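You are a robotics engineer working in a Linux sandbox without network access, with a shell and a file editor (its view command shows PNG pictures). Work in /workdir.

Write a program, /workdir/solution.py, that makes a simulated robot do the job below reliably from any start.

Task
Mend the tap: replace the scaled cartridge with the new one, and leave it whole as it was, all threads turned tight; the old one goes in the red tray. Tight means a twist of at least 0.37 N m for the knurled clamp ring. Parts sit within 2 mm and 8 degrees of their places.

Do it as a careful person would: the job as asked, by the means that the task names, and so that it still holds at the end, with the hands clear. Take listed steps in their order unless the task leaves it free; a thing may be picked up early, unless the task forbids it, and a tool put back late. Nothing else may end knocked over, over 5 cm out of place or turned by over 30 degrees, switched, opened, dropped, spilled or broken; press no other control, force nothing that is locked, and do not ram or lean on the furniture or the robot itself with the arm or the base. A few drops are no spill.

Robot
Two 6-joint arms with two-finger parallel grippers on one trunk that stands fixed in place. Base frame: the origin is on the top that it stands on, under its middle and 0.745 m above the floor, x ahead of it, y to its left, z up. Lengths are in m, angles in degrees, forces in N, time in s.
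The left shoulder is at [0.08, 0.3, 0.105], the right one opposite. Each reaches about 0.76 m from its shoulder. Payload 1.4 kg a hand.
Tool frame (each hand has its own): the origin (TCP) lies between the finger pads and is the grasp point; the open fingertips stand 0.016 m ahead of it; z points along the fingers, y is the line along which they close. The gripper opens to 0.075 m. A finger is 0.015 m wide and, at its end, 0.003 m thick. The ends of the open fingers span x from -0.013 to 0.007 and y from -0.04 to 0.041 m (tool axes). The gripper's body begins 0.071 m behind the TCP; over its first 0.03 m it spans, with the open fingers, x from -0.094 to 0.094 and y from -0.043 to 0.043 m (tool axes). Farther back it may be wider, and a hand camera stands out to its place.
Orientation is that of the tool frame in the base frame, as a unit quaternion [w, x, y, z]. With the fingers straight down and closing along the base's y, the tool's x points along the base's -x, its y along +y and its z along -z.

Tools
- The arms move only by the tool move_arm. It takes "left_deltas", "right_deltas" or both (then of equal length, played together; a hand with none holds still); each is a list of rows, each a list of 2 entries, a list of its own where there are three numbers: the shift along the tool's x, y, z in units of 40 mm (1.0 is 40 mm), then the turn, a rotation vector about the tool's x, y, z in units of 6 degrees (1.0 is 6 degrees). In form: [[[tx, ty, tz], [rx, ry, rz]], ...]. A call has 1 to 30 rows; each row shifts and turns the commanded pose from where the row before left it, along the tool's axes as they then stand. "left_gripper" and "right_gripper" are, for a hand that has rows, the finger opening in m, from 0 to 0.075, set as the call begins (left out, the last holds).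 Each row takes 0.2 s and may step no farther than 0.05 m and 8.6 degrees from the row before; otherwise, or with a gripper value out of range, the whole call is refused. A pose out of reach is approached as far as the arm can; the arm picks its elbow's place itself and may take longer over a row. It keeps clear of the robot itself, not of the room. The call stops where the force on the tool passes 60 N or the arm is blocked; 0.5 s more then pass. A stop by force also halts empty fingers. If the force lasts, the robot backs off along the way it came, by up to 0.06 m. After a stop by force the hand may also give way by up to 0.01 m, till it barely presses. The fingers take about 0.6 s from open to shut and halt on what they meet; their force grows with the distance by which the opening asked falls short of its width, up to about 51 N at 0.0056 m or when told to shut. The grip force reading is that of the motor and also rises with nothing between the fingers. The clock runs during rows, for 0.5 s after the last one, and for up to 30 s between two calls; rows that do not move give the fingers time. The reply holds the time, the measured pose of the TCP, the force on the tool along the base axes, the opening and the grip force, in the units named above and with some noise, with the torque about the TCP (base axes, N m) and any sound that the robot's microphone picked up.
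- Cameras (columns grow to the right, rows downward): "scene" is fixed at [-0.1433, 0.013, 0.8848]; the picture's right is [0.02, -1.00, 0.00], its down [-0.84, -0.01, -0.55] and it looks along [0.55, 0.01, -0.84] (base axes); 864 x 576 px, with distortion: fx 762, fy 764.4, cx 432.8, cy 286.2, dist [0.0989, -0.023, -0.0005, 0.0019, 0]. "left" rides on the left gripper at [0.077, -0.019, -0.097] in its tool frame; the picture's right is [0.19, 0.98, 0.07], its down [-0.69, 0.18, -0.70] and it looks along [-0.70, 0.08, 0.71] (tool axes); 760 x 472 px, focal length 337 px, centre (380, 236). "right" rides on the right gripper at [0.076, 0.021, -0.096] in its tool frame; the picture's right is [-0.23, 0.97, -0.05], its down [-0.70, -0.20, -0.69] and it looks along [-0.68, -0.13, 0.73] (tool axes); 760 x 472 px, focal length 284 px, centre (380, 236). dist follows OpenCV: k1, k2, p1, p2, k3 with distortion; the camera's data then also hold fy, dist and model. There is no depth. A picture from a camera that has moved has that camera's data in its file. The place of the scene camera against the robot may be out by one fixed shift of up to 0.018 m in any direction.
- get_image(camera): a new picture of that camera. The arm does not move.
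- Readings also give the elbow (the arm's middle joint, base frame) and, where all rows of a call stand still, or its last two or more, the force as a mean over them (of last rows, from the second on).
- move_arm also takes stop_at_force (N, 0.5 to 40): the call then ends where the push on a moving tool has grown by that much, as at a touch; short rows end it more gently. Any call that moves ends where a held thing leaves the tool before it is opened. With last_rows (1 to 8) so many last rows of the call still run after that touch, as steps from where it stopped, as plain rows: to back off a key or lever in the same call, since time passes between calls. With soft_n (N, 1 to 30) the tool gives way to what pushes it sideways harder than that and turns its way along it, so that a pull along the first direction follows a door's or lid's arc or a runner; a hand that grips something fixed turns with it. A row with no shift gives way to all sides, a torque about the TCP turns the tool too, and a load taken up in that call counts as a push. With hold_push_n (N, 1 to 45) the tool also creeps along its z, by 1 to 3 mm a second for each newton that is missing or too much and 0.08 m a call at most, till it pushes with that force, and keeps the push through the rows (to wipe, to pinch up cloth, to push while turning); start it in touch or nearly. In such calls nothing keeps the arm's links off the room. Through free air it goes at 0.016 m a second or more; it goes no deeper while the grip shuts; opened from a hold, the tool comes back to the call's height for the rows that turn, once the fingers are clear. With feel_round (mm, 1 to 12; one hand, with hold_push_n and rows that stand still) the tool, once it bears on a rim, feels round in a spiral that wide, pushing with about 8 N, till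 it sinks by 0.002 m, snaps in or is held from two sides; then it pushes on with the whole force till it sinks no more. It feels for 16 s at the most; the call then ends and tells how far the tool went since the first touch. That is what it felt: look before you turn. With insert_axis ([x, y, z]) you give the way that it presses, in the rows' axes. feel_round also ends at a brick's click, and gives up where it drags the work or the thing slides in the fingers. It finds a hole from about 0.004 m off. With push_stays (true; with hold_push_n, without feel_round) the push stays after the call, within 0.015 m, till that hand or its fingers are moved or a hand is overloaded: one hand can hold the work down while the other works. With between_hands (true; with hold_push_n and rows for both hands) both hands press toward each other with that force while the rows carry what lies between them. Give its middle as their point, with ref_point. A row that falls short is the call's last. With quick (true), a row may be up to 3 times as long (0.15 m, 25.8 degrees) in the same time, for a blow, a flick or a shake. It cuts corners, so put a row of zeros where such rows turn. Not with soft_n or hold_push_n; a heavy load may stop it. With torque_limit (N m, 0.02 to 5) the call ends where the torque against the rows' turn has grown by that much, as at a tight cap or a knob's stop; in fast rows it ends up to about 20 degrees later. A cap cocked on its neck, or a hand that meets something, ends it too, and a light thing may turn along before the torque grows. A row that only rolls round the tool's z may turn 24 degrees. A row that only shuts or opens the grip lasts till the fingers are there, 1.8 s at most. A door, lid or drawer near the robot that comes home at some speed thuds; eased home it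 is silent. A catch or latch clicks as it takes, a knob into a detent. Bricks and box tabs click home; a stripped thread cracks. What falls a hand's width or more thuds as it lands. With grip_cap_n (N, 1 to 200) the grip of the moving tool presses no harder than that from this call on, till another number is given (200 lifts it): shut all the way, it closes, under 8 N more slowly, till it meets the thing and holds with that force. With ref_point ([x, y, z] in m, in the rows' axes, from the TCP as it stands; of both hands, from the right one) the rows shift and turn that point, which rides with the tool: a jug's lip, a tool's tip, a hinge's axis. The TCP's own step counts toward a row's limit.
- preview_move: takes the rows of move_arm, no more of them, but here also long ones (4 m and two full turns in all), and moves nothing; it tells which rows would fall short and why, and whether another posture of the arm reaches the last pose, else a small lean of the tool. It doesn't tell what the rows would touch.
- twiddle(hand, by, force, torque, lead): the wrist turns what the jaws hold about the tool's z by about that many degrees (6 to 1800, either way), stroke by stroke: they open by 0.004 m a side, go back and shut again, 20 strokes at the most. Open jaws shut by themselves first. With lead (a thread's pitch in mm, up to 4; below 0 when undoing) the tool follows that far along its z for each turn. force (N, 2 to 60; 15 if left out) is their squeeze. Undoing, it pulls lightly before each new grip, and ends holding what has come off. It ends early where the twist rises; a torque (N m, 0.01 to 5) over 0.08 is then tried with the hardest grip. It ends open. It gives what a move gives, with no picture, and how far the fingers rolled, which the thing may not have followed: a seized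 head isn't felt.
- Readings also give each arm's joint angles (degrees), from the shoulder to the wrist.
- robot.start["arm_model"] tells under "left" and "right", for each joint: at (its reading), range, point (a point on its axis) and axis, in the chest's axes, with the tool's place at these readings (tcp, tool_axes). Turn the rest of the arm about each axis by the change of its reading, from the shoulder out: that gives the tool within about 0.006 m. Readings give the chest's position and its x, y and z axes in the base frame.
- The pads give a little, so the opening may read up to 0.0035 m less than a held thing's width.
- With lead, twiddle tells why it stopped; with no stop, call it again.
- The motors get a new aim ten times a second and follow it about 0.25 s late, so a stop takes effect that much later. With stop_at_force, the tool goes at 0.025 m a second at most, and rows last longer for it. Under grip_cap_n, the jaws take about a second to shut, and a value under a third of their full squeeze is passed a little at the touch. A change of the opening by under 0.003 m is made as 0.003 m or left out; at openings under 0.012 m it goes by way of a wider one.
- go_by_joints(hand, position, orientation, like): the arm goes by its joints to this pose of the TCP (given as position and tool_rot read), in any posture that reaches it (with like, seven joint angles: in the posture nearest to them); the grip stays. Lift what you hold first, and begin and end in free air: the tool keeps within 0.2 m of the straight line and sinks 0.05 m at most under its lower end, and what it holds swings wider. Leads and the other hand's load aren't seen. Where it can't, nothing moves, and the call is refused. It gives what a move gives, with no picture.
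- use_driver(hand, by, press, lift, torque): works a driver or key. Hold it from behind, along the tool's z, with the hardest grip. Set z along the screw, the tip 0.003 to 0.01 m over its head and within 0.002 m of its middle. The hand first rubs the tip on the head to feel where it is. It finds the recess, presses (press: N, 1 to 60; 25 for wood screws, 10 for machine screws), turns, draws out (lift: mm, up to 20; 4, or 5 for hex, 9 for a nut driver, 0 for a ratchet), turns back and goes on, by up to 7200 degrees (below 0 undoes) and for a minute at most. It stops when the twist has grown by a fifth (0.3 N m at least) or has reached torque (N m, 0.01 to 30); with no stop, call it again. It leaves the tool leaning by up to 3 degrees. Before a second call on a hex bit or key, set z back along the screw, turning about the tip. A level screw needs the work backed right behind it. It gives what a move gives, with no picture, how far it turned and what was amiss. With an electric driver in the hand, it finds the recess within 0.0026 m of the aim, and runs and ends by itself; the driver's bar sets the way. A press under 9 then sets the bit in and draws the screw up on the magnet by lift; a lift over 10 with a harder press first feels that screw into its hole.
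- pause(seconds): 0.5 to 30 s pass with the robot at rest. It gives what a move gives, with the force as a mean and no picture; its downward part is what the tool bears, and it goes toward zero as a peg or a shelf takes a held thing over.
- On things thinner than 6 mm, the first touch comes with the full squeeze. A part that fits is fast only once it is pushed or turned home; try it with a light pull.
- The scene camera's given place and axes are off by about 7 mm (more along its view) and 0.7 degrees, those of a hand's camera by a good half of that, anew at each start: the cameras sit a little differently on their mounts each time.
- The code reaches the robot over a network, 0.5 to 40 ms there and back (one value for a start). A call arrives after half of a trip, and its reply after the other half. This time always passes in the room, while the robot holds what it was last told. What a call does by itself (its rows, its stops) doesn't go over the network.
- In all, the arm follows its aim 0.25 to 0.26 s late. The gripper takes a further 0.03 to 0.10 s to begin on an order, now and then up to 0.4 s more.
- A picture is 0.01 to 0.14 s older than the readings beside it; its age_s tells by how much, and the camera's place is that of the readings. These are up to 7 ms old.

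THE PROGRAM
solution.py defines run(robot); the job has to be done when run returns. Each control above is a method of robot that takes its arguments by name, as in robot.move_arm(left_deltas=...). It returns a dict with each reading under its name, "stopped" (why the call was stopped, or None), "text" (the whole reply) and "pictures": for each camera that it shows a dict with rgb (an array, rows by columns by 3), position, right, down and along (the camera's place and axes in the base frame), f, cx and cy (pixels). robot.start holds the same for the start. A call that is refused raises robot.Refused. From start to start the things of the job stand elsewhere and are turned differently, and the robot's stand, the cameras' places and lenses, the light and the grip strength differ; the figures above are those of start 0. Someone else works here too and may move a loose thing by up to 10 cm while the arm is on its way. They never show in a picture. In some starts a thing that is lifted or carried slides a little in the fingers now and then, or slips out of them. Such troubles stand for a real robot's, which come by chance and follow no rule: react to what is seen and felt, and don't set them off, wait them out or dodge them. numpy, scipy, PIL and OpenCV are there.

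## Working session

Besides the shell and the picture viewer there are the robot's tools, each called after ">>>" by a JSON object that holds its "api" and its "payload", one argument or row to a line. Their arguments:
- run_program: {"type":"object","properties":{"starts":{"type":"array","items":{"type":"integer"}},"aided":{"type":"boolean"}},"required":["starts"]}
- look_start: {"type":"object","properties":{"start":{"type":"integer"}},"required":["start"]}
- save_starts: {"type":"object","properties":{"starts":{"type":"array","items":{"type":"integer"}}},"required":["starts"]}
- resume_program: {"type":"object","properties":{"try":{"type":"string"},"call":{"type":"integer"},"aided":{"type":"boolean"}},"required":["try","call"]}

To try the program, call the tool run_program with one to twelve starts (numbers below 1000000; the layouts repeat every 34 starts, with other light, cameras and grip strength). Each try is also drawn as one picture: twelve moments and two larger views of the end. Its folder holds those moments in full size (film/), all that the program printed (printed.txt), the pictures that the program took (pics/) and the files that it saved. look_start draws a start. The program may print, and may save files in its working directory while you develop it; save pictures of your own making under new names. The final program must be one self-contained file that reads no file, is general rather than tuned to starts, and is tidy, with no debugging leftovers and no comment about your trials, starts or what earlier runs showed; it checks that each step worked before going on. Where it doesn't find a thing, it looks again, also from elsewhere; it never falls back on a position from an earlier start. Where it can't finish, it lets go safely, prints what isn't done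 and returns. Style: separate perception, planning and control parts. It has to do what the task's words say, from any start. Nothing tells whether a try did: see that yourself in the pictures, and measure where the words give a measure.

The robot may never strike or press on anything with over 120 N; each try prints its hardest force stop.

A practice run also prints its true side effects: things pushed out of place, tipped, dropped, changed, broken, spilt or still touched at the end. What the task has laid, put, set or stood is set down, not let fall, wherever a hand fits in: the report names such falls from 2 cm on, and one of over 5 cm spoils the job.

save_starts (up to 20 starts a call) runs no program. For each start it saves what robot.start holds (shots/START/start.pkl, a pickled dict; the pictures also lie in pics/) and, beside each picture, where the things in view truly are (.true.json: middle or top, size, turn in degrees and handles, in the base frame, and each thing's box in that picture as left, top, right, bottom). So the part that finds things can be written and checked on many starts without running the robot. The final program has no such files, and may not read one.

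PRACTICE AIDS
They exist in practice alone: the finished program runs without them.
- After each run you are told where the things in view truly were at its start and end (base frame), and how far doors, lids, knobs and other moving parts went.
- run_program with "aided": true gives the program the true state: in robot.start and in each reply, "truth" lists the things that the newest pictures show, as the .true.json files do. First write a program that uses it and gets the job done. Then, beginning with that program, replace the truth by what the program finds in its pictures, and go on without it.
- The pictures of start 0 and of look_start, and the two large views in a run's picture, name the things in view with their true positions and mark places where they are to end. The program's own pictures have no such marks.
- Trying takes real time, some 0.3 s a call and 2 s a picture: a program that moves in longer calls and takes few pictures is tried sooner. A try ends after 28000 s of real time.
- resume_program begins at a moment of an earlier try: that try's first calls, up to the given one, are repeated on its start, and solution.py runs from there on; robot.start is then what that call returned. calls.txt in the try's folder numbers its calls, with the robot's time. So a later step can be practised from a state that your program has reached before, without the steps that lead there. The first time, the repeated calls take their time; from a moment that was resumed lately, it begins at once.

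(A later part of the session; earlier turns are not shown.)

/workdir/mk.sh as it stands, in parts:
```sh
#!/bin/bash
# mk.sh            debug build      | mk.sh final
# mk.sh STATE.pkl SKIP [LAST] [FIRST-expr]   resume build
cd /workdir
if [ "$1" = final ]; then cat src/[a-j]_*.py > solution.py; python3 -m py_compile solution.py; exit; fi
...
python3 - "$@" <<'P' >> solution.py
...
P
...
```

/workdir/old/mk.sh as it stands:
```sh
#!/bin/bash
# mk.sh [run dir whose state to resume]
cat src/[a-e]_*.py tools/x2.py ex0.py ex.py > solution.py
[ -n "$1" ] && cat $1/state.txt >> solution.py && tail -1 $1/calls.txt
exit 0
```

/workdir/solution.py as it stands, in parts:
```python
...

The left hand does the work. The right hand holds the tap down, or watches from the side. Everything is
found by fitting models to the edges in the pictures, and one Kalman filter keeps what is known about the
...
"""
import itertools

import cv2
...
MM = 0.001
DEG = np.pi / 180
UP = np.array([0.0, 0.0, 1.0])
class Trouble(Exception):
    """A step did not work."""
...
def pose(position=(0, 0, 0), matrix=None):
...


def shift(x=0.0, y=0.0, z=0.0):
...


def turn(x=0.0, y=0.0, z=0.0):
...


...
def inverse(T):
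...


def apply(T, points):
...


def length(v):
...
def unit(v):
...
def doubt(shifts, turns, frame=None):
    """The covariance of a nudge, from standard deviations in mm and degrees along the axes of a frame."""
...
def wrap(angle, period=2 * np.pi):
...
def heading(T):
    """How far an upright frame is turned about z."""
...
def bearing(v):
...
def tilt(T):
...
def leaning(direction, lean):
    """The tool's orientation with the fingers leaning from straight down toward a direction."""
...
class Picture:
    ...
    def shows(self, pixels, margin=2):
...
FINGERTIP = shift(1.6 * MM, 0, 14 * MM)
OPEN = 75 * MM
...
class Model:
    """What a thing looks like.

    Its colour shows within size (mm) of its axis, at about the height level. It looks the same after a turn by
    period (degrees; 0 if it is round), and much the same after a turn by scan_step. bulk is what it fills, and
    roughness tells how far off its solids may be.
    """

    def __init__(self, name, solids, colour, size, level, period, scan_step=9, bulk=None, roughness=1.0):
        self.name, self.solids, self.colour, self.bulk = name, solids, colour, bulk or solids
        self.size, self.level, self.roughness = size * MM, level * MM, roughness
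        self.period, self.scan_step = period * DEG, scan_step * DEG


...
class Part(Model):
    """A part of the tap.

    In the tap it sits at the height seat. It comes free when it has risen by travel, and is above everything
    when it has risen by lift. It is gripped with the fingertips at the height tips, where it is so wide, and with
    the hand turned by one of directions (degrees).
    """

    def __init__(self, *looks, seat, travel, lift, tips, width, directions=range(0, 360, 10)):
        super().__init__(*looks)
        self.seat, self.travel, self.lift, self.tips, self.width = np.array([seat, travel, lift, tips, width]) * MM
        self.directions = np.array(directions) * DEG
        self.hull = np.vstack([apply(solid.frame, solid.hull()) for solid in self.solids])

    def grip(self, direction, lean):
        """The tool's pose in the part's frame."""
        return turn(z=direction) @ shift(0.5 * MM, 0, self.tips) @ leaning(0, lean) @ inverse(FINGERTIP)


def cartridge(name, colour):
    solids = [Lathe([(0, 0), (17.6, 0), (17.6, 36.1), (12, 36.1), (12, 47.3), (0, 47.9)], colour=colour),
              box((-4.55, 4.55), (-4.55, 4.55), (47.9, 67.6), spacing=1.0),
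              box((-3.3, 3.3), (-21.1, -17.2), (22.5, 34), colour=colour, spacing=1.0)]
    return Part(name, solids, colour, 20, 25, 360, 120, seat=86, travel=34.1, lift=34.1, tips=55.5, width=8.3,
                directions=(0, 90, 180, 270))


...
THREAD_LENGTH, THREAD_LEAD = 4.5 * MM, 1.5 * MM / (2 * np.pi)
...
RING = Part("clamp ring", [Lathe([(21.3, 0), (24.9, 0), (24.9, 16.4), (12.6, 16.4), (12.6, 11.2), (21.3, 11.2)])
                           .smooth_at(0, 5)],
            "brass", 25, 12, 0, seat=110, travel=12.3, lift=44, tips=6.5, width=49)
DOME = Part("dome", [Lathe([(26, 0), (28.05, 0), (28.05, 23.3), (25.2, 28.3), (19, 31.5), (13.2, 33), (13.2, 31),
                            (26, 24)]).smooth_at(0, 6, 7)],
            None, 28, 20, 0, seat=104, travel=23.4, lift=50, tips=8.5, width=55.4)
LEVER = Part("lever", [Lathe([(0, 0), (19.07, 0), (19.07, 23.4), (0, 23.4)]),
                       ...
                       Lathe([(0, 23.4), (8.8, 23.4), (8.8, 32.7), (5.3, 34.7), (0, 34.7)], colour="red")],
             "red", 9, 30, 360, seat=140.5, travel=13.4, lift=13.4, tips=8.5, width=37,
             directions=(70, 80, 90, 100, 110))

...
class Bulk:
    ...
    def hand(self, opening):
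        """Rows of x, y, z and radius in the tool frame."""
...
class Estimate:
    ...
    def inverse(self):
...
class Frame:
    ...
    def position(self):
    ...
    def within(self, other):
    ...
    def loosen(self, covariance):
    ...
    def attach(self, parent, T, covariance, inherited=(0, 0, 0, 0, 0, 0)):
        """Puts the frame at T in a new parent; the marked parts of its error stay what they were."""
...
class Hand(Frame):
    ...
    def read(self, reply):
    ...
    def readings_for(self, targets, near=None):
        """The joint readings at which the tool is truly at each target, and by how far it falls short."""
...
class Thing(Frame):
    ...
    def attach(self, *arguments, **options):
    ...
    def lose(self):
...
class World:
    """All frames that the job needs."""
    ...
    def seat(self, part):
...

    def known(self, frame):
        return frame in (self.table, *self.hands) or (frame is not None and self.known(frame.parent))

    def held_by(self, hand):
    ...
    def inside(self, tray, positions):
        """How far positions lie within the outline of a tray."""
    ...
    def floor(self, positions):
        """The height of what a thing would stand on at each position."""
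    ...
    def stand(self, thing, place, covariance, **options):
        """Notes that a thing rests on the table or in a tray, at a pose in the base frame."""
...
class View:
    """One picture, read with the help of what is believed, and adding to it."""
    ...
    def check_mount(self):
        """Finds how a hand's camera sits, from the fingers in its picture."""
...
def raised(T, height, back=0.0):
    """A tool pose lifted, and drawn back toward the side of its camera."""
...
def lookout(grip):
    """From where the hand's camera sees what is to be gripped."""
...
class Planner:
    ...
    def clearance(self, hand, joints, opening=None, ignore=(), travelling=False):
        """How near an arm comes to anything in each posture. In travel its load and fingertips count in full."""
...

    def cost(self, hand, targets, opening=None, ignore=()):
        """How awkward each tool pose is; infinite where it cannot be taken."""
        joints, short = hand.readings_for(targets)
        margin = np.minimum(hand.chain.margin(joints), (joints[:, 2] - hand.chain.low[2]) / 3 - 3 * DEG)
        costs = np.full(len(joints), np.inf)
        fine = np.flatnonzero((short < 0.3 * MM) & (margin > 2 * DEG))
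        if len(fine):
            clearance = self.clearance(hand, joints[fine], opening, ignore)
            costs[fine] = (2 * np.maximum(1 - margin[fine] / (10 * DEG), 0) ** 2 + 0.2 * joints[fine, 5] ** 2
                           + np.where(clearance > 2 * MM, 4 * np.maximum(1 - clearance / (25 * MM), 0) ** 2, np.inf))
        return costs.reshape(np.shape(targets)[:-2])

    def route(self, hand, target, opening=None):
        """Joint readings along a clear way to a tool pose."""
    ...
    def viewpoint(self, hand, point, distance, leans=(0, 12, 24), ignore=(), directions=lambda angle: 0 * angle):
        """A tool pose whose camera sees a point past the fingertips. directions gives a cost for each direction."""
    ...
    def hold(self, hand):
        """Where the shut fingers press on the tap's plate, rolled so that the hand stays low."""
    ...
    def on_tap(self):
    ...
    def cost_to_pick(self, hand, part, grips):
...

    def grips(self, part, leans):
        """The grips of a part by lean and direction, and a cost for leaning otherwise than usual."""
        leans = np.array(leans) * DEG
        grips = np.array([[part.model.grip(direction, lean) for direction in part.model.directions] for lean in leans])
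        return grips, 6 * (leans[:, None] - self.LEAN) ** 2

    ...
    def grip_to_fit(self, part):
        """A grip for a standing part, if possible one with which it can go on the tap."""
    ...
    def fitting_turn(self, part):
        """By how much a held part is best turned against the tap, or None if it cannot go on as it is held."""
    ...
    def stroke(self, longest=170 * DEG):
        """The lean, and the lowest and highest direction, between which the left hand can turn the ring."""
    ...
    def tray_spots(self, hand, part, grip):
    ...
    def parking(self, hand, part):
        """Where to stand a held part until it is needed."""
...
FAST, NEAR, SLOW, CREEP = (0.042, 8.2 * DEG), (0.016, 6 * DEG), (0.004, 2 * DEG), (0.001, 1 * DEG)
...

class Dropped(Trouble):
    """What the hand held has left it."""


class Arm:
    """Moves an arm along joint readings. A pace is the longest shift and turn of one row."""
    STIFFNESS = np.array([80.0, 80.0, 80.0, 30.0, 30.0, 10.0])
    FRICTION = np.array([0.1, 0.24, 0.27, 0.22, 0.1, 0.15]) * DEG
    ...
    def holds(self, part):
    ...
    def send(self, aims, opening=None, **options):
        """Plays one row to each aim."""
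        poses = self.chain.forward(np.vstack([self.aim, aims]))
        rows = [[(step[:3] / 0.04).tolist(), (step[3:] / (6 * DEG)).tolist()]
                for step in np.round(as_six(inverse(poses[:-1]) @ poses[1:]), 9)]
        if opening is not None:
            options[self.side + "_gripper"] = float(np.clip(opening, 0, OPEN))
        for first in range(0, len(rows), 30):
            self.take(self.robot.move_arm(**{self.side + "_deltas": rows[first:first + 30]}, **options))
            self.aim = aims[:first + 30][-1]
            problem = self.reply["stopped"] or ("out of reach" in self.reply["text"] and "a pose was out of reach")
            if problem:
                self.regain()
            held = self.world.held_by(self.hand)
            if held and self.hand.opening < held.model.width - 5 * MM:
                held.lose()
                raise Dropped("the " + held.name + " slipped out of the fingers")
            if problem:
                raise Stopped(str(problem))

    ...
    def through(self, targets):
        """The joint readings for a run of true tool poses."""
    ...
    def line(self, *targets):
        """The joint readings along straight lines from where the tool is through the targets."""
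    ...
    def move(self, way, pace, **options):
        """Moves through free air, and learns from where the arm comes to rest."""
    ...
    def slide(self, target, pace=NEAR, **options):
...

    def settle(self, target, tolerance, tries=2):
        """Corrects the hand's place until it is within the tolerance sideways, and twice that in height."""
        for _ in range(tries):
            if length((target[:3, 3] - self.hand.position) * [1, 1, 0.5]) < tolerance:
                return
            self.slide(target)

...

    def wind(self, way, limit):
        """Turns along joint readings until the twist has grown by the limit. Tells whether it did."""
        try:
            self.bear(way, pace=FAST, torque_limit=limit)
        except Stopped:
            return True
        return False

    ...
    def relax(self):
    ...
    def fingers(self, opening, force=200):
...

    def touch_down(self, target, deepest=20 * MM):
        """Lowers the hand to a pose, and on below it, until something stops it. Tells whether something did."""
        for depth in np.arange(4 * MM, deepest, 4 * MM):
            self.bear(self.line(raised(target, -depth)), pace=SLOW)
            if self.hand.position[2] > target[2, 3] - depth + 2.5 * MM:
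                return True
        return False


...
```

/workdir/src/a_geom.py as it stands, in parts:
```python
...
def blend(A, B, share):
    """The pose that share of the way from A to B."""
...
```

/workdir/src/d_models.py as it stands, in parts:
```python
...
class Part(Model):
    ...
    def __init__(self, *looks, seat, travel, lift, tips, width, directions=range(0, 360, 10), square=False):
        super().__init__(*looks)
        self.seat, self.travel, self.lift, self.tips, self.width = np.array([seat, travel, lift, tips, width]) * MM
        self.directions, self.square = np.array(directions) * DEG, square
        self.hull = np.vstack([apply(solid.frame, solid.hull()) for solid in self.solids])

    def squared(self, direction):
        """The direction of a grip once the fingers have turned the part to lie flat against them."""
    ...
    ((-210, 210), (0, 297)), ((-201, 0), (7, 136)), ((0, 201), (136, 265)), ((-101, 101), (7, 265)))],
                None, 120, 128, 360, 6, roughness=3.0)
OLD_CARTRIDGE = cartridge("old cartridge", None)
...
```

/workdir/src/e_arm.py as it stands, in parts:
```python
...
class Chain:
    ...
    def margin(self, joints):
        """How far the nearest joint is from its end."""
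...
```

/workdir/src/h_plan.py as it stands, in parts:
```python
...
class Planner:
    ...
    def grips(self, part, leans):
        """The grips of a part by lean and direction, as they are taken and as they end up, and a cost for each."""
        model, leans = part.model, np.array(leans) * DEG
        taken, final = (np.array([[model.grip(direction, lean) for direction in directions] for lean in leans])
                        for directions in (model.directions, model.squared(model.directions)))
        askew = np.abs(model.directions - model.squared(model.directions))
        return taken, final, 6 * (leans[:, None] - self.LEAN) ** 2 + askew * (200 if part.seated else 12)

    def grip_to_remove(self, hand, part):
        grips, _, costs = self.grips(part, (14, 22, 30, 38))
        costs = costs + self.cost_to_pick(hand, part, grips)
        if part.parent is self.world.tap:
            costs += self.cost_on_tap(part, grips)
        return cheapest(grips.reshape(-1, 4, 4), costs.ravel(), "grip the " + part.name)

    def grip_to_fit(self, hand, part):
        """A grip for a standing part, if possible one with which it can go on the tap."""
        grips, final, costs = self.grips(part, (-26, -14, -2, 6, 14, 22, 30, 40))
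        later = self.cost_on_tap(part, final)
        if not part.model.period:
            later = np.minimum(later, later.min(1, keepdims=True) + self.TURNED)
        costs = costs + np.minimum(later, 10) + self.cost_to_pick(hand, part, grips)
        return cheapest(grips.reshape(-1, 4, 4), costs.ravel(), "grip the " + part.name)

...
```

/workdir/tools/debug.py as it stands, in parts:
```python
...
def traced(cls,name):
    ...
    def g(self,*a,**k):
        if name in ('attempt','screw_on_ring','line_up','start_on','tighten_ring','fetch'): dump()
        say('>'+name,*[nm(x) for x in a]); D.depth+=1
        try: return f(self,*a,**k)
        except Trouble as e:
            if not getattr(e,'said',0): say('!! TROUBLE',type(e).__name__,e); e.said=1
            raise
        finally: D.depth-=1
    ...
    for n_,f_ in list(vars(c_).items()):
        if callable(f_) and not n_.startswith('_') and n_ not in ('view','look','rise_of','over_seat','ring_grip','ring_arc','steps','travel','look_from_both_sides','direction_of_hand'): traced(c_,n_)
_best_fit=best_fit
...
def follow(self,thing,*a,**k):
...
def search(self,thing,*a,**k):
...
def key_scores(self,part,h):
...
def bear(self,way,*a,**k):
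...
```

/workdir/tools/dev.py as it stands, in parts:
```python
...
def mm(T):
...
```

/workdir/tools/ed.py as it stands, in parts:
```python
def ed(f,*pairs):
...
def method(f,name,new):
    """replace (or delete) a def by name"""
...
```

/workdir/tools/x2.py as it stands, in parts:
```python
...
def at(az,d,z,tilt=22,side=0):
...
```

```bash
cd /workdir && cp -r src /tmp/src_ctx5 && cat > src/j_job.py <<'EOF'


# ======================================================================================
# Skills, part 1: moving about and looking
# ======================================================================================

MIDDLE = np.array([0.32, 0.1, 0.0])  # of the space that both arms reach


class Missing(Trouble):
    """A thing is not where it was believed to be."""

    def __init__(self, thing):
        super().__init__("the " + thing.name + " is not where it was")
        self.thing = thing


class Looking:
    def __init__(self, robot):
        self.robot, self.world = robot, World(robot.start)
        self.plan, self.tap = Planner(self.world), self.world.tap
        self.arms = []
        self.arms += [Arm(robot, self.world, hand, self.arms) for hand in self.world.hands]
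        self.left, self.right = self.arms
        self.holding_tap = False

    def travel(self, arm, target, opening=None):
        arm.move(self.plan.route(arm.hand, target, opening), FAST, opening=opening)

    def rest(self, *arms):
        """Takes arms out of the way; what they carry stays in their fingers."""
        for arm in arms:
            if arm is self.right and self.holding_tap:
                self.holding_tap = False
                arm.relax()
                arm.slide(raised(arm.hand.place, 0.015) @ shift(z=-0.05))
            if length(self.plan.rest(arm.hand)[:3, 3] - arm.hand.position) > 0.03:
                self.travel(arm, self.plan.rest(arm.hand), None if self.world.held_by(arm.hand) else OPEN)

    def view(self, name):
        return View(self.world, name, self.robot.get_image(camera=name)["pictures"][name])

    def look(self, arm, *needed, also=()):
        """Takes a picture with a hand's camera and follows things in it; the needed ones must be there."""
        view = self.view(arm.side)
        for thing in needed:
            if view.follow(thing) is False:
                raise Missing(thing)
        for thing in filter(self.world.known, also):
            view.follow(thing)
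        return view

    def spot(self, thing, views, near, radius):
        """Searches pictures for a thing, and tells whether it was found."""
        for view in views:
            sureness, place = view.search(thing, near, radius)
            if sureness > thing.model.sure_from:
                self.world.stand(thing, place, doubt((20, 20, 0.7), (0.2, 0.2, 6)))
                if view.follow(thing):
                    return True
                thing.lose()
        return False

    def seek(self, thing, near, radius):
        """Looks for a thing around a position, from more and more places."""
        if self.spot(thing, [self.view("scene")], near, radius):
            return
        for point, arm in itertools.product((near, MIDDLE + [0, 0.2, 0], MIDDLE - [0, 0.2, 0]), self.arms):
            self.rest(self.right, self.left)
            try:
                outlook = self.plan.viewpoint(arm.hand, point * [1, 1, 0], 0.4, (12, 24), [thing])
            except Trouble:
                continue
            self.travel(arm, outlook)
            if self.spot(thing, map(self.view, ("scene", arm.side)), near, radius):
                return
        raise Trouble("the " + thing.name + " cannot be found")

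    def survey(self):
        """Finds the things, and learns how the cameras sit and how far off the arms' readings are."""
        world = self.world
        for arm in self.arms:
            self.view(arm.side).check_mount()
        view = self.view("scene")
        unseen = [thing for thing in (world.tap, world.red_tray, world.new) if not self.spot(thing, [view], MIDDLE, 1.0)]
        self.rest(self.right, self.left)
        for thing in unseen:
            self.seek(thing, MIDDLE, 1.0)
        self.seek(world.grey_tray, world.new.position, 0.2)
        self.seek(world.new, world.new.position, 0.15)
        behind = (self.tap.position + world.grey_tray.position) / 2 + [0.23, 0, 0]
        self.spot(world.leaflet, [self.view("scene")], behind, 0.22)
        for arm in self.arms:
            self.travel(arm, self.plan.viewpoint(arm.hand, self.tap.position + UP * 0.07, 0.32, (12, 24, 36),
                                                 self.plan.on_tap()))
            self.look(arm, self.tap, also=[world.new, world.grey_tray, world.red_tray, world.leaflet]).check_mount()

    def find_key(self, part):
        """Finds which way the lug of a standing cartridge points, looking from as many sides as that takes."""
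        headings, used = np.arange(0, 360, 4) * DEG, []
        scores = np.zeros(len(headings))

        def staleness(directions):
            return sum((6 * np.exp(-2 * wrap(directions - earlier) ** 2) for earlier in used), 0 * directions)

        for _ in range(4):
            target = self.plan.viewpoint(self.world.left, part.position + UP * 0.035, 0.19, ignore=[part],
                                         directions=staleness)
            used.append(bearing(-target[:3, 0]))
            self.travel(self.left, target, OPEN)
            scores += self.look(self.left, part).key_scores(part, headings)
            best = headings[np.argmax(scores)]
            part.pose = part.pose @ turn(z=best - heading(part.place))
            part.loosen(doubt(0, (0, 0, 2)))
            if scores.max() - scores[np.abs(wrap(headings - best)) > 25 * DEG].max() > 12:
                return


# ======================================================================================
# Skills, part 2: picking up and putting down
# ======================================================================================

class Handling(Looking):
    def close_on(self, arm, part):
        """Shuts the fingers, which draw the part to their middle and square it up."""
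        arm.fingers(0.0)
        if not arm.holds(part):
            arm.release(part)
            raise Trouble("the fingers did not get hold of the " + part.name)
        held, pads = part.within(arm.hand), part.model.tips + 8 * MM
        direction, lean = part.model.squared(bearing(-inverse(held)[:3, 0])), np.arctan2(-held[0, 2], -held[2, 2])
        held = pose(apply(held, UP * pads) * [1, 0, 1]) @ inverse(leaning(direction, lean)) @ shift(z=-pads)
        self.world.hold(arm.hand, part, held)

    def grasp(self, arm, part, choose_grip):
        """Closes in on a part, starting anew whenever it turns out to be elsewhere, and takes hold of it."""
        guide = self.tap if part.seated else part
        for _ in range(6):
            grip = choose_grip(arm.hand, part)
            self.travel(arm, lookout(part.place @ grip), OPEN)
            self.look(arm, guide)
            if not arm.is_over(lookout(part.place @ grip), 12 * MM):
                continue
            arm.settle(lookout(part.place @ grip), 4 * MM)
            arm.slide(raised(part.place @ grip, 16 * MM), opening=part.model.width + 0.025)
            self.look(arm, guide)
            if arm.is_over(part.place @ grip, 6 * MM):
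                arm.slide(part.place @ grip)
                arm.settle(part.place @ grip, 1.5 * MM)
                if length((part.place @ grip)[:3, 3] - arm.hand.position) < 5 * MM:
                    return self.close_on(arm, part)
            arm.rise(35 * MM)
        raise Trouble("the fingers cannot get round the " + part.name)

    def pick_up(self, part, arms, choose_grip):
        """Takes a standing part with the first of two arms that can reach it, and gives that arm."""
        for arm in arms:
            if part.parent is arm.hand:
                return arm
        for arm in (arms[0], *arms):
            if arm is self.right:
                self.rest(self.right, self.left)
            if self.plan.can_pick(arm.hand, part):
                self.grasp(arm, part, choose_grip)
                arm.rise(25 * MM)
                return arm
            self.rest(self.right)
        raise Trouble("the " + part.name + " is out of reach")

    def set_down(self, arm, part, place, tray=None):
        """Stands a held part at a place on the table or in a tray."""
        world = self.world
        guide = tray or world.grey_tray
        spot = inverse(guide.place) @ place

        def target():
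            there = guide.place @ spot
            return shift(*there[:2, 3], world.floor(there[:3, 3])) @ turn(z=heading(there)) @ inverse(part.pose)

        self.travel(arm, raised(target(), 45 * MM))
        self.look(arm, *[tray] * bool(tray), also=[part] if tray else [guide, part])
        arm.slide(raised(target(), 7 * MM))
        if not arm.touch_down(target()):
            raise Trouble("nothing was felt under the " + part.name)
        there = shift(*part.position[:2], world.floor(part.position)) @ turn(z=heading(part.place))
        world.stand(part, there, doubt((1, 1, 0.5), (0.2, 0.2, 2)), inherited=(1, 1, 0, 0, 0, 1))
        arm.release(part)
        arm.back_off()
        self.look(arm, part)

    def park(self, arm, part, taker):
        self.set_down(arm, part, self.plan.parking(arm.hand, part, taker.hand))


# ======================================================================================
# Skills, part 3: work on the tap, which the right hand holds down
# ======================================================================================

class Fitting(Handling):
    HOLD_FORCE, PULL_FORCE = 24.0, 38.0
    TIGHT = 0.62  # N m as read; well above what is asked, since the reading includes the joints' friction

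    def press_tap(self, sideways=0.0):
        self.right.bear([self.world.right.joints], force=sideways - self.HOLD_FORCE * UP)

    def hold_tap(self):
        """The right hand presses the tap's plate to the table, and stays so."""
        arm = self.right
        for _ in range(4):
            if self.holding_tap:
                return self.press_tap()
            spot = inverse(self.tap.place) @ self.plan.hold(arm.hand)
            far, near = raised(spot, 20 * MM) @ shift(z=-70 * MM), raised(spot, 8 * MM) @ shift(z=-8 * MM)
            self.travel(arm, self.tap.place @ far, 0.0)
            self.look(arm, self.tap)
            if arm.is_over(self.tap.place @ far, 15 * MM):
                arm.slide(self.tap.place @ near)
                self.holding_tap = True
                self.look(arm, self.tap)
                if not arm.touch_down(self.tap.place @ spot, 13 * MM):
                    break
        raise Missing(self.tap)

    def look_from_both_sides(self, part):
        self.look(self.left, self.tap, also=[part])
        self.look(self.right, also=[self.tap, part])

    def rise_of(self, part):
        return part.within(self.tap)[2, 3] - part.model.seat

    def over_seat(self, part, angle, rise, aside=np.eye(4)):
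        """The tool's pose with a held part so far above its seat."""
        return self.tap.place @ shift(z=part.model.seat + rise) @ turn(z=angle) @ aside @ inverse(part.pose)

    # ---- parts that slide ----

    def pull_off(self, part):
        """Pulls a held part straight up, a little harder whenever it does not come."""
        arm, start, first, force = self.left, self.world.left.place, self.rise_of(part), 4.0
        while self.rise_of(part) < part.model.travel + 3 * MM:
            if force > self.PULL_FORCE:
                self.let_go_on_tap(part)
                raise Trouble("the " + part.name + " does not come off")
            before = self.rise_of(part)
            arm.bear(arm.line(raised(start, before - first)), force=force * UP)
            force += 3.0 if self.rise_of(part) < before + 3 * MM else 0.0
        arm.slide(raised(start, max(self.rise_of(part), part.model.lift + 15 * MM) - first))
        self.look(arm, self.tap, also=[part])

    def line_up(self, part, angle):
        """Brings a held part over its seat, just short of where it begins to fit."""
        arm, model = self.left, part.model
        self.travel(arm, self.over_seat(part, angle, model.lift + 14 * MM))
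        self.look_from_both_sides(part)
        arm.settle(self.over_seat(part, angle, model.lift + 10 * MM), 4 * MM)
        for _ in range(3):
            arm.slide(self.over_seat(part, angle, model.travel + 4 * MM))
            self.look_from_both_sides(part)
            if length(part.within(self.tap)[:2, 3]) < 2 * MM:
                break
        arm.settle(self.over_seat(part, angle, model.travel + 3 * MM), 0.6 * MM)

    def start_on(self, part, angle):
        """Lowers a part until it has begun to fit. If it lands on the rim, it is tipped and drawn over that."""
        arm, rim, tip = self.left, part.model.travel, (-5 if part is self.world.new else 5) * DEG

        def lower(side, rise, offset, share, down, drag=0.0):
            aside = turn(z=side) @ shift(offset * MM) @ turn(y=share * tip) @ turn(z=-side)
            way = arm.line(self.over_seat(part, angle, rim + rise * MM, aside))
            arm.bear(way, -down * UP - drag * (self.tap.place @ turn(z=angle + side))[:3, 0], SLOW)
            return self.rise_of(part) < rim - 3.5 * MM

        if lower(0, -3, 0, 0, 2.5) or lower(0, -4, 0, 0, 6):
            return
        for side in (45 + 135 * np.arange(7)) * DEG:
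            lower(side, 5, 3, 1, 0)
            self.look_from_both_sides(part)
            lower(side, -1, 3, 1, 2)
            lower(side, -3, -1, 1, 3, 4)
            if lower(side, -6, 0, 0, 3, 2) or lower(side, -6, 0, 0, 6):
                return
        raise Trouble("the " + part.name + " does not go on")

    def push_home(self, part):
        """Pushes straight down. Whenever the part does not go on, it is pushed harder, and wiggled to find its key."""
        arm, start, first = self.left, self.world.left.place, self.rise_of(part)
        axis, (firm, hardest), force, stalls = pose(part.position), part.model.push, 4.0, 0
        while force <= hardest and not (stalls > 1 and force > firm and self.rise_of(part) < 1 * MM):
            before = self.rise_of(part)
            target = raised(start, before - np.clip(before, 0, 5 * MM) - first)
            wiggle = (6, -6, 0) if stalls and part.model.period and before > 4 * MM else (0,)
            way = arm.line(*(axis @ turn(z=angle * DEG) @ inverse(axis) @ target for angle in wiggle))
            arm.bear(way, -force * UP, (0.008, 3 * DEG))
            stalls = stalls + 1 if self.rise_of(part) > before - 3 * MM else 0
            force += 4.0 if stalls else 0.0

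    def let_go_on_tap(self, part):
        self.left.relax()
        part.attach(self.tap, part.within(self.tap), doubt((2, 2, 3), 2.5))
        self.left.release(part)
        self.left.back_off()
        self.look_from_both_sides(part)

    def confirm_seated(self, part):
        there = part.within(self.tap)
        if (self.rise_of(part) > 1.3 * MM or length(there[:2, 3]) > 2.5 * MM or tilt(there) > 4 * DEG
                or (part.model.period and abs(heading(there)) > 6 * DEG)):
            raise Trouble("the " + part.name + " does not sit in its place")
        self.world.seat(part)

    # ---- the clamp ring ----

    def ring_grip(self, direction, lean, rise):
        return self.tap.place @ shift(z=RING.seat + rise) @ RING.grip(direction, lean)

    def hand_direction(self, near):
        """The left hand's direction against the tap, within half a turn of a given one."""
        return near + wrap(bearing(-self.world.left.within(self.tap)[:3, 0]) - near)

    def ring_arc(self, last, lean, rise, end_rise):
        first = self.hand_direction(last)
        return self.left.through([self.ring_grip(first + share * (last - first), lean, rise + share * (end_rise - rise))
                                  for share in np.linspace(0, 1, 25)[1:]])

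    def reach_ring(self, direction, lean, rise):
        self.travel(self.left, lookout(self.ring_grip(direction, lean, rise)), OPEN)
        self.look(self.left, self.tap)
        self.left.settle(lookout(self.ring_grip(direction, lean, rise)), 4 * MM)
        self.left.slide(self.ring_grip(direction, lean, rise + 10 * MM))

    def grip_ring(self, direction, lean, rise, force=200):
        """Swings the open hand round the ring and grips it anew."""
        arm, ring = self.left, self.world.ring
        ring.attach(self.tap, shift(z=RING.seat + rise), doubt((0.2, 0.2, 1), 0.3))
        arm.move(self.ring_arc(direction, lean, rise + 3 * MM, rise), FAST)
        self.look(arm, self.tap, also=[ring])
        arm.settle(self.ring_grip(direction, lean, rise), 1.5 * MM)
        arm.fingers(0.0, force)
        if not arm.holds(ring):
            arm.release(ring)
            raise Trouble("the fingers did not get hold of the clamp ring")

    def twist_ring(self, direction, lean, rise, sense, enough):
        """Twists the gripped ring more and more, until it stands enough or runs freely. Gives the greatest twist.

        The hands push sideways against each other meanwhile, so that the tap does not turn along.
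        """
        arm, twists = self.left, [0.0]
        across = np.cross(UP, unit(((self.world.right.place @ FINGERTIP)[:3, 3] - self.tap.position) * [1, 1, 0]))
        while len(twists) < 20 and twists[-1] < enough and (len(twists) < 6 or max(twists[-2:]) > 0.17):
            push = sense * across * np.clip(3.5 + 14 * twists[-1], 0, 12)
            self.press_tap(-push)
            arm.bear(arm.line(self.ring_grip(direction + sense * len(twists) * 1.5 * DEG, lean, rise)), push)
            twists.append(sense * arm.twist())
        arm.relax()
        self.press_tap()
        return max(twists)

    def unscrew_ring(self):
        """Turns the ring stroke by stroke, and tries after each whether it lifts."""
        arm, ring = self.left, self.world.ring
        lean, low, high = self.plan.stroke()
        middle, rise = (low + high) / 2, np.clip(self.rise_of(ring), 0, THREAD_LENGTH)
        self.reach_ring(middle, lean, rise)
        for _ in range(int(6 * 2 * np.pi / (high - low))):
            self.grip_ring(low, lean, rise)
            after = min(rise + (high - low) * THREAD_LEAD, THREAD_LENGTH)
            if arm.wind(self.ring_arc(high, lean, rise, after), 0.3):
                self.twist_ring(self.hand_direction(middle), lean, rise, 1, 2 * self.TIGHT)
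                arm.bear(self.ring_arc(high, lean, rise, after), pace=FAST)
            rise, start = after, arm.hand.place
            if rise > 0.6 * THREAD_LENGTH:
                arm.bear(arm.line(raised(start, 5 * MM)), 2.5 * UP)
                if arm.hand.position[2] > start[2, 3] + 4.5 * MM:
                    self.world.hold(arm.hand, ring, inverse(RING.grip(high, lean)))
                    arm.move(self.ring_arc(middle, lean, rise + 12 * MM, RING.lift + 12 * MM), FAST)
                    return self.look(arm, self.tap, also=[ring])
            arm.release(ring)
        raise Trouble("the clamp ring does not come off")

    def screw_on_ring(self):
        """Runs the ring down with a grip so light that it slips when the ring is home, then tightens it."""
        arm, ring = self.left, self.world.ring
        lean, low, high = self.plan.stroke()
        middle, rise = (low + high) / 2, np.clip(self.rise_of(ring), 0, THREAD_LENGTH)
        self.reach_ring(middle, lean, rise)
        for _ in range(int(6 * 2 * np.pi / (high - low))):
            self.grip_ring(high, lean, rise, 22)
            snug = arm.wind(self.ring_arc(low, lean, rise, max(rise - (high - low) * THREAD_LEAD, 0)), 0.2, -1.5 * UP)
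            rise = max(rise - (high - self.hand_direction(middle)) * THREAD_LEAD, 0)
            arm.release(ring)
            if snug:
                self.press_tap()
                self.grip_ring(middle, lean, rise)
                home = self.rise_of(ring) < THREAD_LENGTH / 2
                twist = self.twist_ring(middle, lean, rise, -1, self.TIGHT if home else 0.3)
                arm.release(ring)
                if twist >= 0.3 and not home:
                    raise Trouble("the clamp ring binds")
                if twist > 0.8 * self.TIGHT:
                    arm.back_off()
                    return self.look_from_both_sides(ring)
        raise Trouble("the clamp ring does not get tight")


# ======================================================================================
# The job: each step goes on from whatever state it finds, so that it can be tried again
# ======================================================================================

class Job(Fitting):
    TRIES = 5

    def take_off(self, part):
        if part.parent is self.tap:
            self.hold_tap()
            if part is self.world.ring:
                self.unscrew_ring()
            else:
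                self.grasp(self.left, part, self.plan.grip_to_remove)
                self.pull_off(part)

    def put_aside(self, part):
        self.take_off(part)
        if part.parent is self.world.left:
            self.park(self.left, part, self.left)

    def discard(self, part):
        """Stands a part in the red tray; if the left hand cannot reach that, it leaves the part for the right one."""
        world, tray = self.world, self.world.red_tray
        self.take_off(part)
        for _ in range(4):
            if part.parent is world.table and world.inside(tray, part.position) > 0.018:
                return
            arm = self.pick_up(part, (self.right, self.left), self.plan.grip_to_remove)
            self.rest(*(other for other in self.arms if other is not arm))
            places, costs = self.plan.tray_spots(arm.hand, part, inverse(part.pose))
            if np.isfinite(costs.min()):
                self.set_down(arm, part, places[np.argmin(costs)], tray)
            else:
                self.park(arm, part, self.right)
        raise Trouble("the " + part.name + " is not in the red tray")

    def fetch(self, part):
        """Gets a part into the left hand so that it can go on the tap, and tells how it is to be turned there."""
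        def choose_grip(hand, _):
            if part is self.world.new and hand is self.world.left:
                self.find_key(part)
            return self.plan.grip_to_fit(hand, part)

        for _ in range(4):
            arm = self.pick_up(part, self.arms, choose_grip)
            angle = self.plan.fitting_turn(part)
            if angle is not None:
                return angle
            self.park(arm, part, self.left)
        raise Trouble("the " + part.name + " cannot be held so that it fits")

    def put_on(self, part):
        if part.parent is self.tap:
            self.put_aside(part)
        angle = self.fetch(part)
        self.hold_tap()
        self.line_up(part, angle)
        self.start_on(part, angle)
        self.push_home(part)
        self.let_go_on_tap(part)
        if part is self.world.ring:
            self.screw_on_ring()
        self.confirm_seated(part)

    def steps(self):
        world = self.world
        return [("find the tap, the trays and the new cartridge", self.survey),
                ("take off the lever", self.put_aside, world.lever),
                ("take off the dome", self.put_aside, world.dome),
                ("unscrew the clamp ring", self.put_aside, world.ring),
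                ("move the old cartridge to the red tray", self.discard, world.old),
                ("fit the new cartridge", self.put_on, world.new),
                ("screw the clamp ring tight", self.put_on, world.ring),
                ("put on the dome", self.put_on, world.dome),
                ("put on the lever", self.put_on, world.lever)]

    def get_clear(self):
        """Takes the working hands up and away from whatever they were at."""
        for arm in self.arms:
            part = self.world.held_by(arm.hand)
            if part and length(part.within(self.tap)[:2, 3]) < 0.015 and self.rise_of(part) < part.model.lift:
                self.hold_tap()
                self.pull_off(part)
            elif not (arm is self.right and self.holding_tap) and self.plan.is_hemmed_in(arm.hand):
                arm.rise(35 * MM)

    def recover(self, trouble):
        self.get_clear()
        thing = getattr(trouble, "thing", None)
        if thing:
            self.rest(self.right, self.left)
            self.seek(thing, thing.position, 0.25)

    def attempt(self, action, *arguments):
        """Does a step. After a mishap, things are put in order and the step is tried again."""
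        pending = []
        for _ in range(self.TRIES):
            try:
                while pending:
                    self.recover(pending[-1])
                    pending.pop()
                return action(*arguments)
            except Trouble as trouble:
                print("Trouble:", trouble)
                pending.append(trouble)
        raise pending[-1]

    def withdraw(self):
        """Puts down what the hands still hold, and takes them away."""
        for arm in self.arms:
            part = self.world.held_by(arm.hand)
            if part:
                with contextlib.suppress(Trouble, self.robot.Refused):
                    self.get_clear()
                    self.park(arm, part, arm)
        for arm in self.arms:
            with contextlib.suppress(Trouble, self.robot.Refused):
                self.rest(arm)


def run(robot):
    job = Job(robot)
    steps = job.steps()
    try:
        while steps:
            job.attempt(*steps[0][1:])
            steps.pop(0)
        print("The tap is mended.")
    except (Trouble, robot.Refused) as trouble:
        print("Stopped:", trouble)
        print("Not done:", "; ".join(step[0] for step in steps))
    job.withdraw()
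EOF
cat tools/ed.py
python3 - <<'EOF'
import os; os.chdir('/workdir')
exec(open('tools/ed.py').read())
ed('a','import itertools\n','import contextlib\nimport itertools\n',
 'The right hand holds the tap down, or watches from the side. Everything is','The right hand holds the tap down and watches from the side. Everything is')
ed('i','''class Dropped(Trouble):
    """What the hand held has left it."""
''','''class Dropped(Trouble):
    """What the hand held has left it."""

    def __init__(self, thing):
        super().__init__("the " + thing.name + " slipped out of the fingers")
        self.thing = thing
''','''raise Dropped("the " + held.name + " slipped out of the fingers")''','raise Dropped(held)',
'''    def wind(self, way, limit):''','''    def wind(self, way, limit, force=(0, 0, 0)):''',
'''self.bear(way, pace=FAST, torque_limit=limit)''','''self.bear(way, force, FAST, torque_limit=limit)''',
'''    def settle(self''','''    def rise(self, height):
        """Goes straight up, as far as the arm reaches."""
        targets = [raised(self.hand.place, share * height) for share in np.linspace(0, 1, 8)]
        joints, short = self.hand.readings_for(targets, self.hand.joints)
        self.move(joints[(short < 1 * MM) | (np.arange(8) == 0)], NEAR)

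    def back_off(self):
        """Leaves what the open fingers are round, for a place from which the camera sees it."""
        self.rise(22 * MM)
        self.slide(raised(self.hand.place, 18 * MM, 25 * MM), opening=OPEN)

    def is_over(self, target, tolerance):
        return length((target[:3, 3] - self.hand.position)[:2]) < tolerance

    def settle(self''',
'''    def touch_down(''','''    def release(self, part):
        """Opens the fingers round a part, after taking off any strain that would make the hand spring away."""
        if np.abs(self.aim - self.hand.joints - self.sag).max() > 0.5 * DEG:
            self.relax()
        self.fingers(part.model.width + 0.02)

    def touch_down(''')
ed('f','''    def known(self, frame):''','''    def hold(self, hand, part, T):
        """Notes that a part is in the fingers, which fix it best along the line on which they close."""
        part.attach(hand, T, doubt((0.8, 0.15, 1), (0.4, 1.2, 0.4), inverse(T)) + doubt(0, (0, 0, 1.5)))

    def known(self, frame):''')
ed('d','''    def __init__(self, name, solids, colour, size, level, period, scan_step=9, bulk=None, roughness=1.0):
''','''    def __init__(self, name, solids, colour, size, level, period, scan_step=9, bulk=None, roughness=1.0, sure_from=0.42):
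''','''self.size, self.level, self.roughness = size * MM, level * MM, roughness''','''self.size, self.level, self.roughness, self.sure_from = size * MM, level * MM, roughness, sure_from''',
'''roughness tells how far off its solids may be.''','''roughness tells how far off its solids may be. A find counts when a share sure_from of its edges shows.''',
'roughness=3.0)','roughness=3.0, sure_from=0.33)',
'''def __init__(self, *looks, seat, travel, lift, tips, width, directions''','''def __init__(self, *looks, seat, travel, lift, tips, width, push, directions''',
'''self.directions, self.square = np.array(directions) * DEG, square''','''self.push, self.directions, self.square = push, np.array(directions) * DEG, square''',
'''the hand turned by one of directions (degrees).''','''the hand turned by one of directions (degrees). push gives a firm and the hardest force to seat it with.''',
'''width=8.3,
                directions''','''width=8.3,
                push=(20, 40), directions''',
'width=49)','width=49, push=(4, 4))','width=55.4)','width=55.4, push=(16, 28))','''width=37,
             directions''','''width=37,
             push=(28, 40), directions''')
ed('h','''    def grip_to_remove(self, hand, part):
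        grips, _, costs = self.grips(part, (14, 22, 30, 38))''','''    def can_pick(self, hand, part):
        return np.isfinite(self.cost_to_pick(hand, part, self.grips(part)[0])).any()

    def grip_to_remove(self, hand, part):
        grips, _, costs = self.grips(part)''',
'''self.grips(part, (-26, -14, -2, 6, 14, 22, 30, 40))''','self.grips(part)',
'''    def grips(self, part, leans):''','''    def grips(self, part):''',
'''model, leans = part.model, np.array(leans) * DEG''','''model, leans = part.model, np.array([-26, -14, -2, 6, 14, 22, 30, 39]) * DEG''',
'''    def cost(self, hand, targets''','''    def is_hemmed_in(self, hand):
        return self.clearance(hand, hand.joints[None], travelling=True)[0] < 15 * MM

    def cost(self, hand, targets''')
EOF
sed -i "s/'screw_on_ring','line_up','start_on','tighten_ring','fetch')/'screw_on_ring','line_up','start_on','twist_ring','fetch','recover')/; s/'direction_of_hand'/'hand_direction','press_tap'/" tools/debug.py
./mk.sh && python3 -m pyflakes solution.py 2>/dev/null | head
```

```text
def ed(f,*pairs):
    p='/workdir/'+(f if '/' in f else __import__('glob').glob('src/'+f+'_*.py',root_dir='/workdir')[0]); s=open(p).read()
    for a,b in zip(pairs[::2],pairs[1::2]):
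        if s.count(a)!=1: print('EDIT FAILED',f,s.count(a),repr(a[:90])); continue
        s=s.replace(a,b)
    open(p,'w').write(s)
def method(f,name,new):
    """replace (or delete) a def by name"""
    import re,glob
    p=glob.glob('/workdir/src/'+f+'_*.py')[0]; s=open(p).read()
    m=list(re.finditer(r'^( *)def '+name+r'\(',s,re.M))
    if len(m)!=1: print('METHOD FAILED',name,len(m)); return
    m=m[0]; n=len(m.group(1)); e=re.search(r'\n\n+(?= {0,%d}\S)'%n,s[m.start():])
    end=m.start()+e.start()+1 if e else len(s)
    new=new.strip('\n')
    open(p,'w').write(s[:m.start()]+new+'\n'+s[end:] if new else s[:m.start()].rstrip('\n')+'\n'+s[end:])
```

```bash
cd /workdir && export OMP_NUM_THREADS=1 OPENBLAS_NUM_THREADS=1 && cat > /tmp/t14.py <<'EOF'
import sys; sys.argv=['',"[14]"]
exec(open('/workdir/tools/t_plan.py').read())
p=W.new; g=P.grips(p)[0]
print('new',mm(p.position),[ (q.name,mm(q.position)) for q in (W.ring,W.dome,W.lever)])
t=p.place@g
a=P.cost(L,t,0.03,[p]); b=P.cost(L,lookout(t),OPEN,[p]); c=P.cost(L,raised(t,0.045),OPEN,[p]); d=P.cost(L,t,0.03,W.things)
np.set_printoptions(linewidth=200,precision=1,suppress=True)
print(a[:4]);print(b[:4]);print(c[:4]);print(d[:4])
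EOF
python3 /tmp/t14.py
```

```text
14 hold 40/46/39 lev 17/22 >r27 10/22 dom -2/22 >T28 -17/22 stroke 16:-85..85 cla 0/16 >r19 41/16 old 37/22 c0.0 off0 >T47 0/22 TROUBLE no reachable pose to grip the new cartridge minclr 14 12 3sTraceback (most recent call last):
  File "/tmp/t14.py", line 4, in <module>
    print('new',mm(p.position),[ (q.name,mm(q.position)) for q in (W.ring,W.dome,W.lever)])
                ~~^^^^^^^^^^^^
  File "<string>", line 29, in mm
  File "/workdir/src/a_geom.py", line 59, in as_six
    return np.concatenate([T[..., :3, 3], rotation_vector(T)], -1)
                           ~^^^^^^^^^^^^
IndexError: too many indices for array: array is 1-dimensional, but 2 were indexed
```

```bash
cd /workdir && export OMP_NUM_THREADS=1 OPENBLAS_NUM_THREADS=1 && sed -i 's/mm(p.position)/mm(p.place)/; s/mm(q.position)/mm(q.place)/' /tmp/t14.py && python3 /tmp/t14.py
```

```text
14 hold 40/46/39 lev 17/22 >r27 10/22 dom -2/22 >T28 -17/22 stroke 16:-85..85 cla 0/16 >r19 41/16 old 37/22 c0.0 off0 >T47 0/22 TROUBLE no reachable pose to grip the new cartridge minclr 14 12 3s
new [169.25 318.47  -4.     0.     0.   154.  ] [('clamp ring', array([224.94, 400.03,  -4.  ,   0.  ,   0.  ,  20.  ])), ('dome', array([ 145.44,   23.67,   -8.  ,   -0.  ,   -0.  , -140.  ])), ('lever', array([321.97, 392.46,  -4.  ,   0.  ,   0.  , -40.  ]))]
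[[inf inf inf inf inf inf inf 1.9 inf 0.  0.  0.1]
 [inf inf inf inf inf inf inf 0.7 inf 0.1 0.  0.1]
 [inf inf inf inf inf inf inf 0.4 inf 0.1 0.  1.5]
 [inf inf inf inf inf inf inf 1.6 inf 2.2 0.3 inf]]
[[inf inf inf inf inf inf inf inf inf inf inf inf]
 [4.  inf inf inf 4.8 inf 3.6 inf inf inf inf inf]
 [inf inf inf 4.1 inf inf 3.4 inf inf inf inf inf]
 [inf inf inf inf inf inf inf inf inf inf inf inf]]
[[inf inf inf inf inf inf inf inf inf 1.3 inf 1.3]
 [inf inf inf inf inf inf 1.5 0.5 inf 0.5 0.5 0.9]
 [inf inf inf inf inf inf 2.1 0.1 inf 0.2 0.1 1.5]
 [inf inf inf inf inf inf 2.  0.1 inf 0.3 0.1 2.4]]
[[inf inf inf inf inf inf inf 1.9 inf 0.  0.  0.1]
 [inf inf inf inf inf inf inf 0.7 inf 0.1 0.  0.1]
 [inf inf inf inf inf inf inf 0.4 inf 0.1 0.  1.5]
 [inf inf inf inf inf inf inf 1.6 inf 2.2 0.3 inf]]
```

```bash
cd /workdir && export OMP_NUM_THREADS=1 OPENBLAS_NUM_THREADS=1 && python3 - <<'EOF'
exec(open('tools/ed.py').read())
method('h','lookout','''
def lookout(grip):
    """From where the hand's camera sees what is to be gripped: above it, and the farther back the more it leans."""
    return raised(grip, 45 * MM, np.clip(-66 * grip[..., 2, :1], 0, 25) * MM)
''')
method('i','rise','''
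    def toward(self, target, **options):
        """Goes straight toward a pose, as far as the arm reaches."""
        targets = [blend(self.hand.place, target, share) for share in np.linspace(0.1, 1, 10)]
        joints, short = self.hand.readings_for(targets, self.hand.joints)
        within = (short < 1 * MM) & (self.chain.margin(joints) > -1 * DEG)
        self.move(np.vstack([self.hand.joints, joints[within]]), NEAR, **options)

    def rise(self, height):
        self.toward(raised(self.hand.place, height))
''')
method('i','back_off','''
    def back_off(self):
        """Leaves what the open fingers are round, for a place from which the camera sees it."""
        target = lookout(self.hand.place)
        self.rise(22 * MM)
        self.toward(target, opening=OPEN)
''')
EOF
python3 tools/t_plan.py "range(34)" | grep -E "TROUBLE|REGRIP|LIFT|^14|minclr -"; ./mk.sh
```

```text
1 hold 20/46/59 lev 16/22 >r27 5/22 dom -4/22 >r27 -38/22 stroke 16:-85..85 cla 0/16 >r18 60/16 old 36/22 c0.0 off0 >T45 -8/22 new r11 85/14 REGRIP >-54/30 >6/14 >-4/22 >16/22 minclr 6 15 4s
6 hold 29/46/49 lev 44/30 >r30 42/30 dom 3/22 >T31 -4/22 stroke 16:-85..85 cla 0/16 >r23 25/16 old -26/22 c0.0 off0 >T42 -3/22 new r18 44/22 REGRIP >-26/22 >3/22 >3/22 >44/22 minclr 13 17 4s
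7 hold 29/46/52 lev 3/22 >r32 25/22 dom 3/22 >T28 2/22 stroke 16:-85..85 cla 0/16 >r28 43/16 old 23/22 c0.0 off0 >T49 -1/22 new r20 28/22 REGRIP >23/22 >-16/22 >-56/14 >3/22 minclr 2 20 4s
14 hold 40/46/39 lev 17/22 >r27 10/22 dom -2/22 >T28 -17/22 stroke 16:-85..85 cla 0/16 >r19 41/16 old 37/22 c0.0 off0 >T47 0/22 new r11 53/-2 REGRIP >-53/30 >-12/30 TROUBLE no reachable pose to grip the dome minclr 14 12 4s
20 hold 20/46/58 lev -3/22 >T27 -17/22 dom -3/22 >r40 -3/22 stroke 16:-85..85 cla 0/16 >r35 20/16 old 16/22 c0.0 off0 >T42 -12/22 new r29 -10/22 REGRIP >16/22 >-3/22 >-3/22 >-3/22 minclr 13 17 4s
21 hold 20/46/53 lev 12/22 >r26 12/22 dom 2/22 >T34 -4/22 stroke 16:-85..85 cla 0/16 >r28 -24/16 old 32/22 TROUBLE no reachable pose to tray minclr 19 6 2s
25 hold 30/52/50 lev 3/22 >T28 9/22 dom 3/22 >r40 -7/22 stroke 16:-85..85 cla 0/16 >T26 23/16 old -6/22 c0.0 off0 >T40 0/22 new r31 -38/22 REGRIP >-6/22 >-6/22 >3/22 >3/22 minclr 13 17 4s
28 hold 29/46/54 lev 0/22 >r31 10/22 dom 0/22 >r26 32/22 stroke 16:-85..85 cla 0/16 >T26 -1/16 old 20/22 c0.0 off0 >T38 2/22 new r16 13/6 REGRIP >20/22 >0/22 >-9/22 >0/22 minclr 13 17 4s
29 hold 30/52/50 lev 24/22 >r29 -16/22 dom 3/22 >T35 -2/22 stroke 16:-85..85 cla 0/16 >r29 -44/16 old 44/22 c0.0 off0 >T51 5/22 new r19 -103/14 REGRIP >44/22 >3/22 >-6/22 >24/22 minclr 14 17 4s
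```

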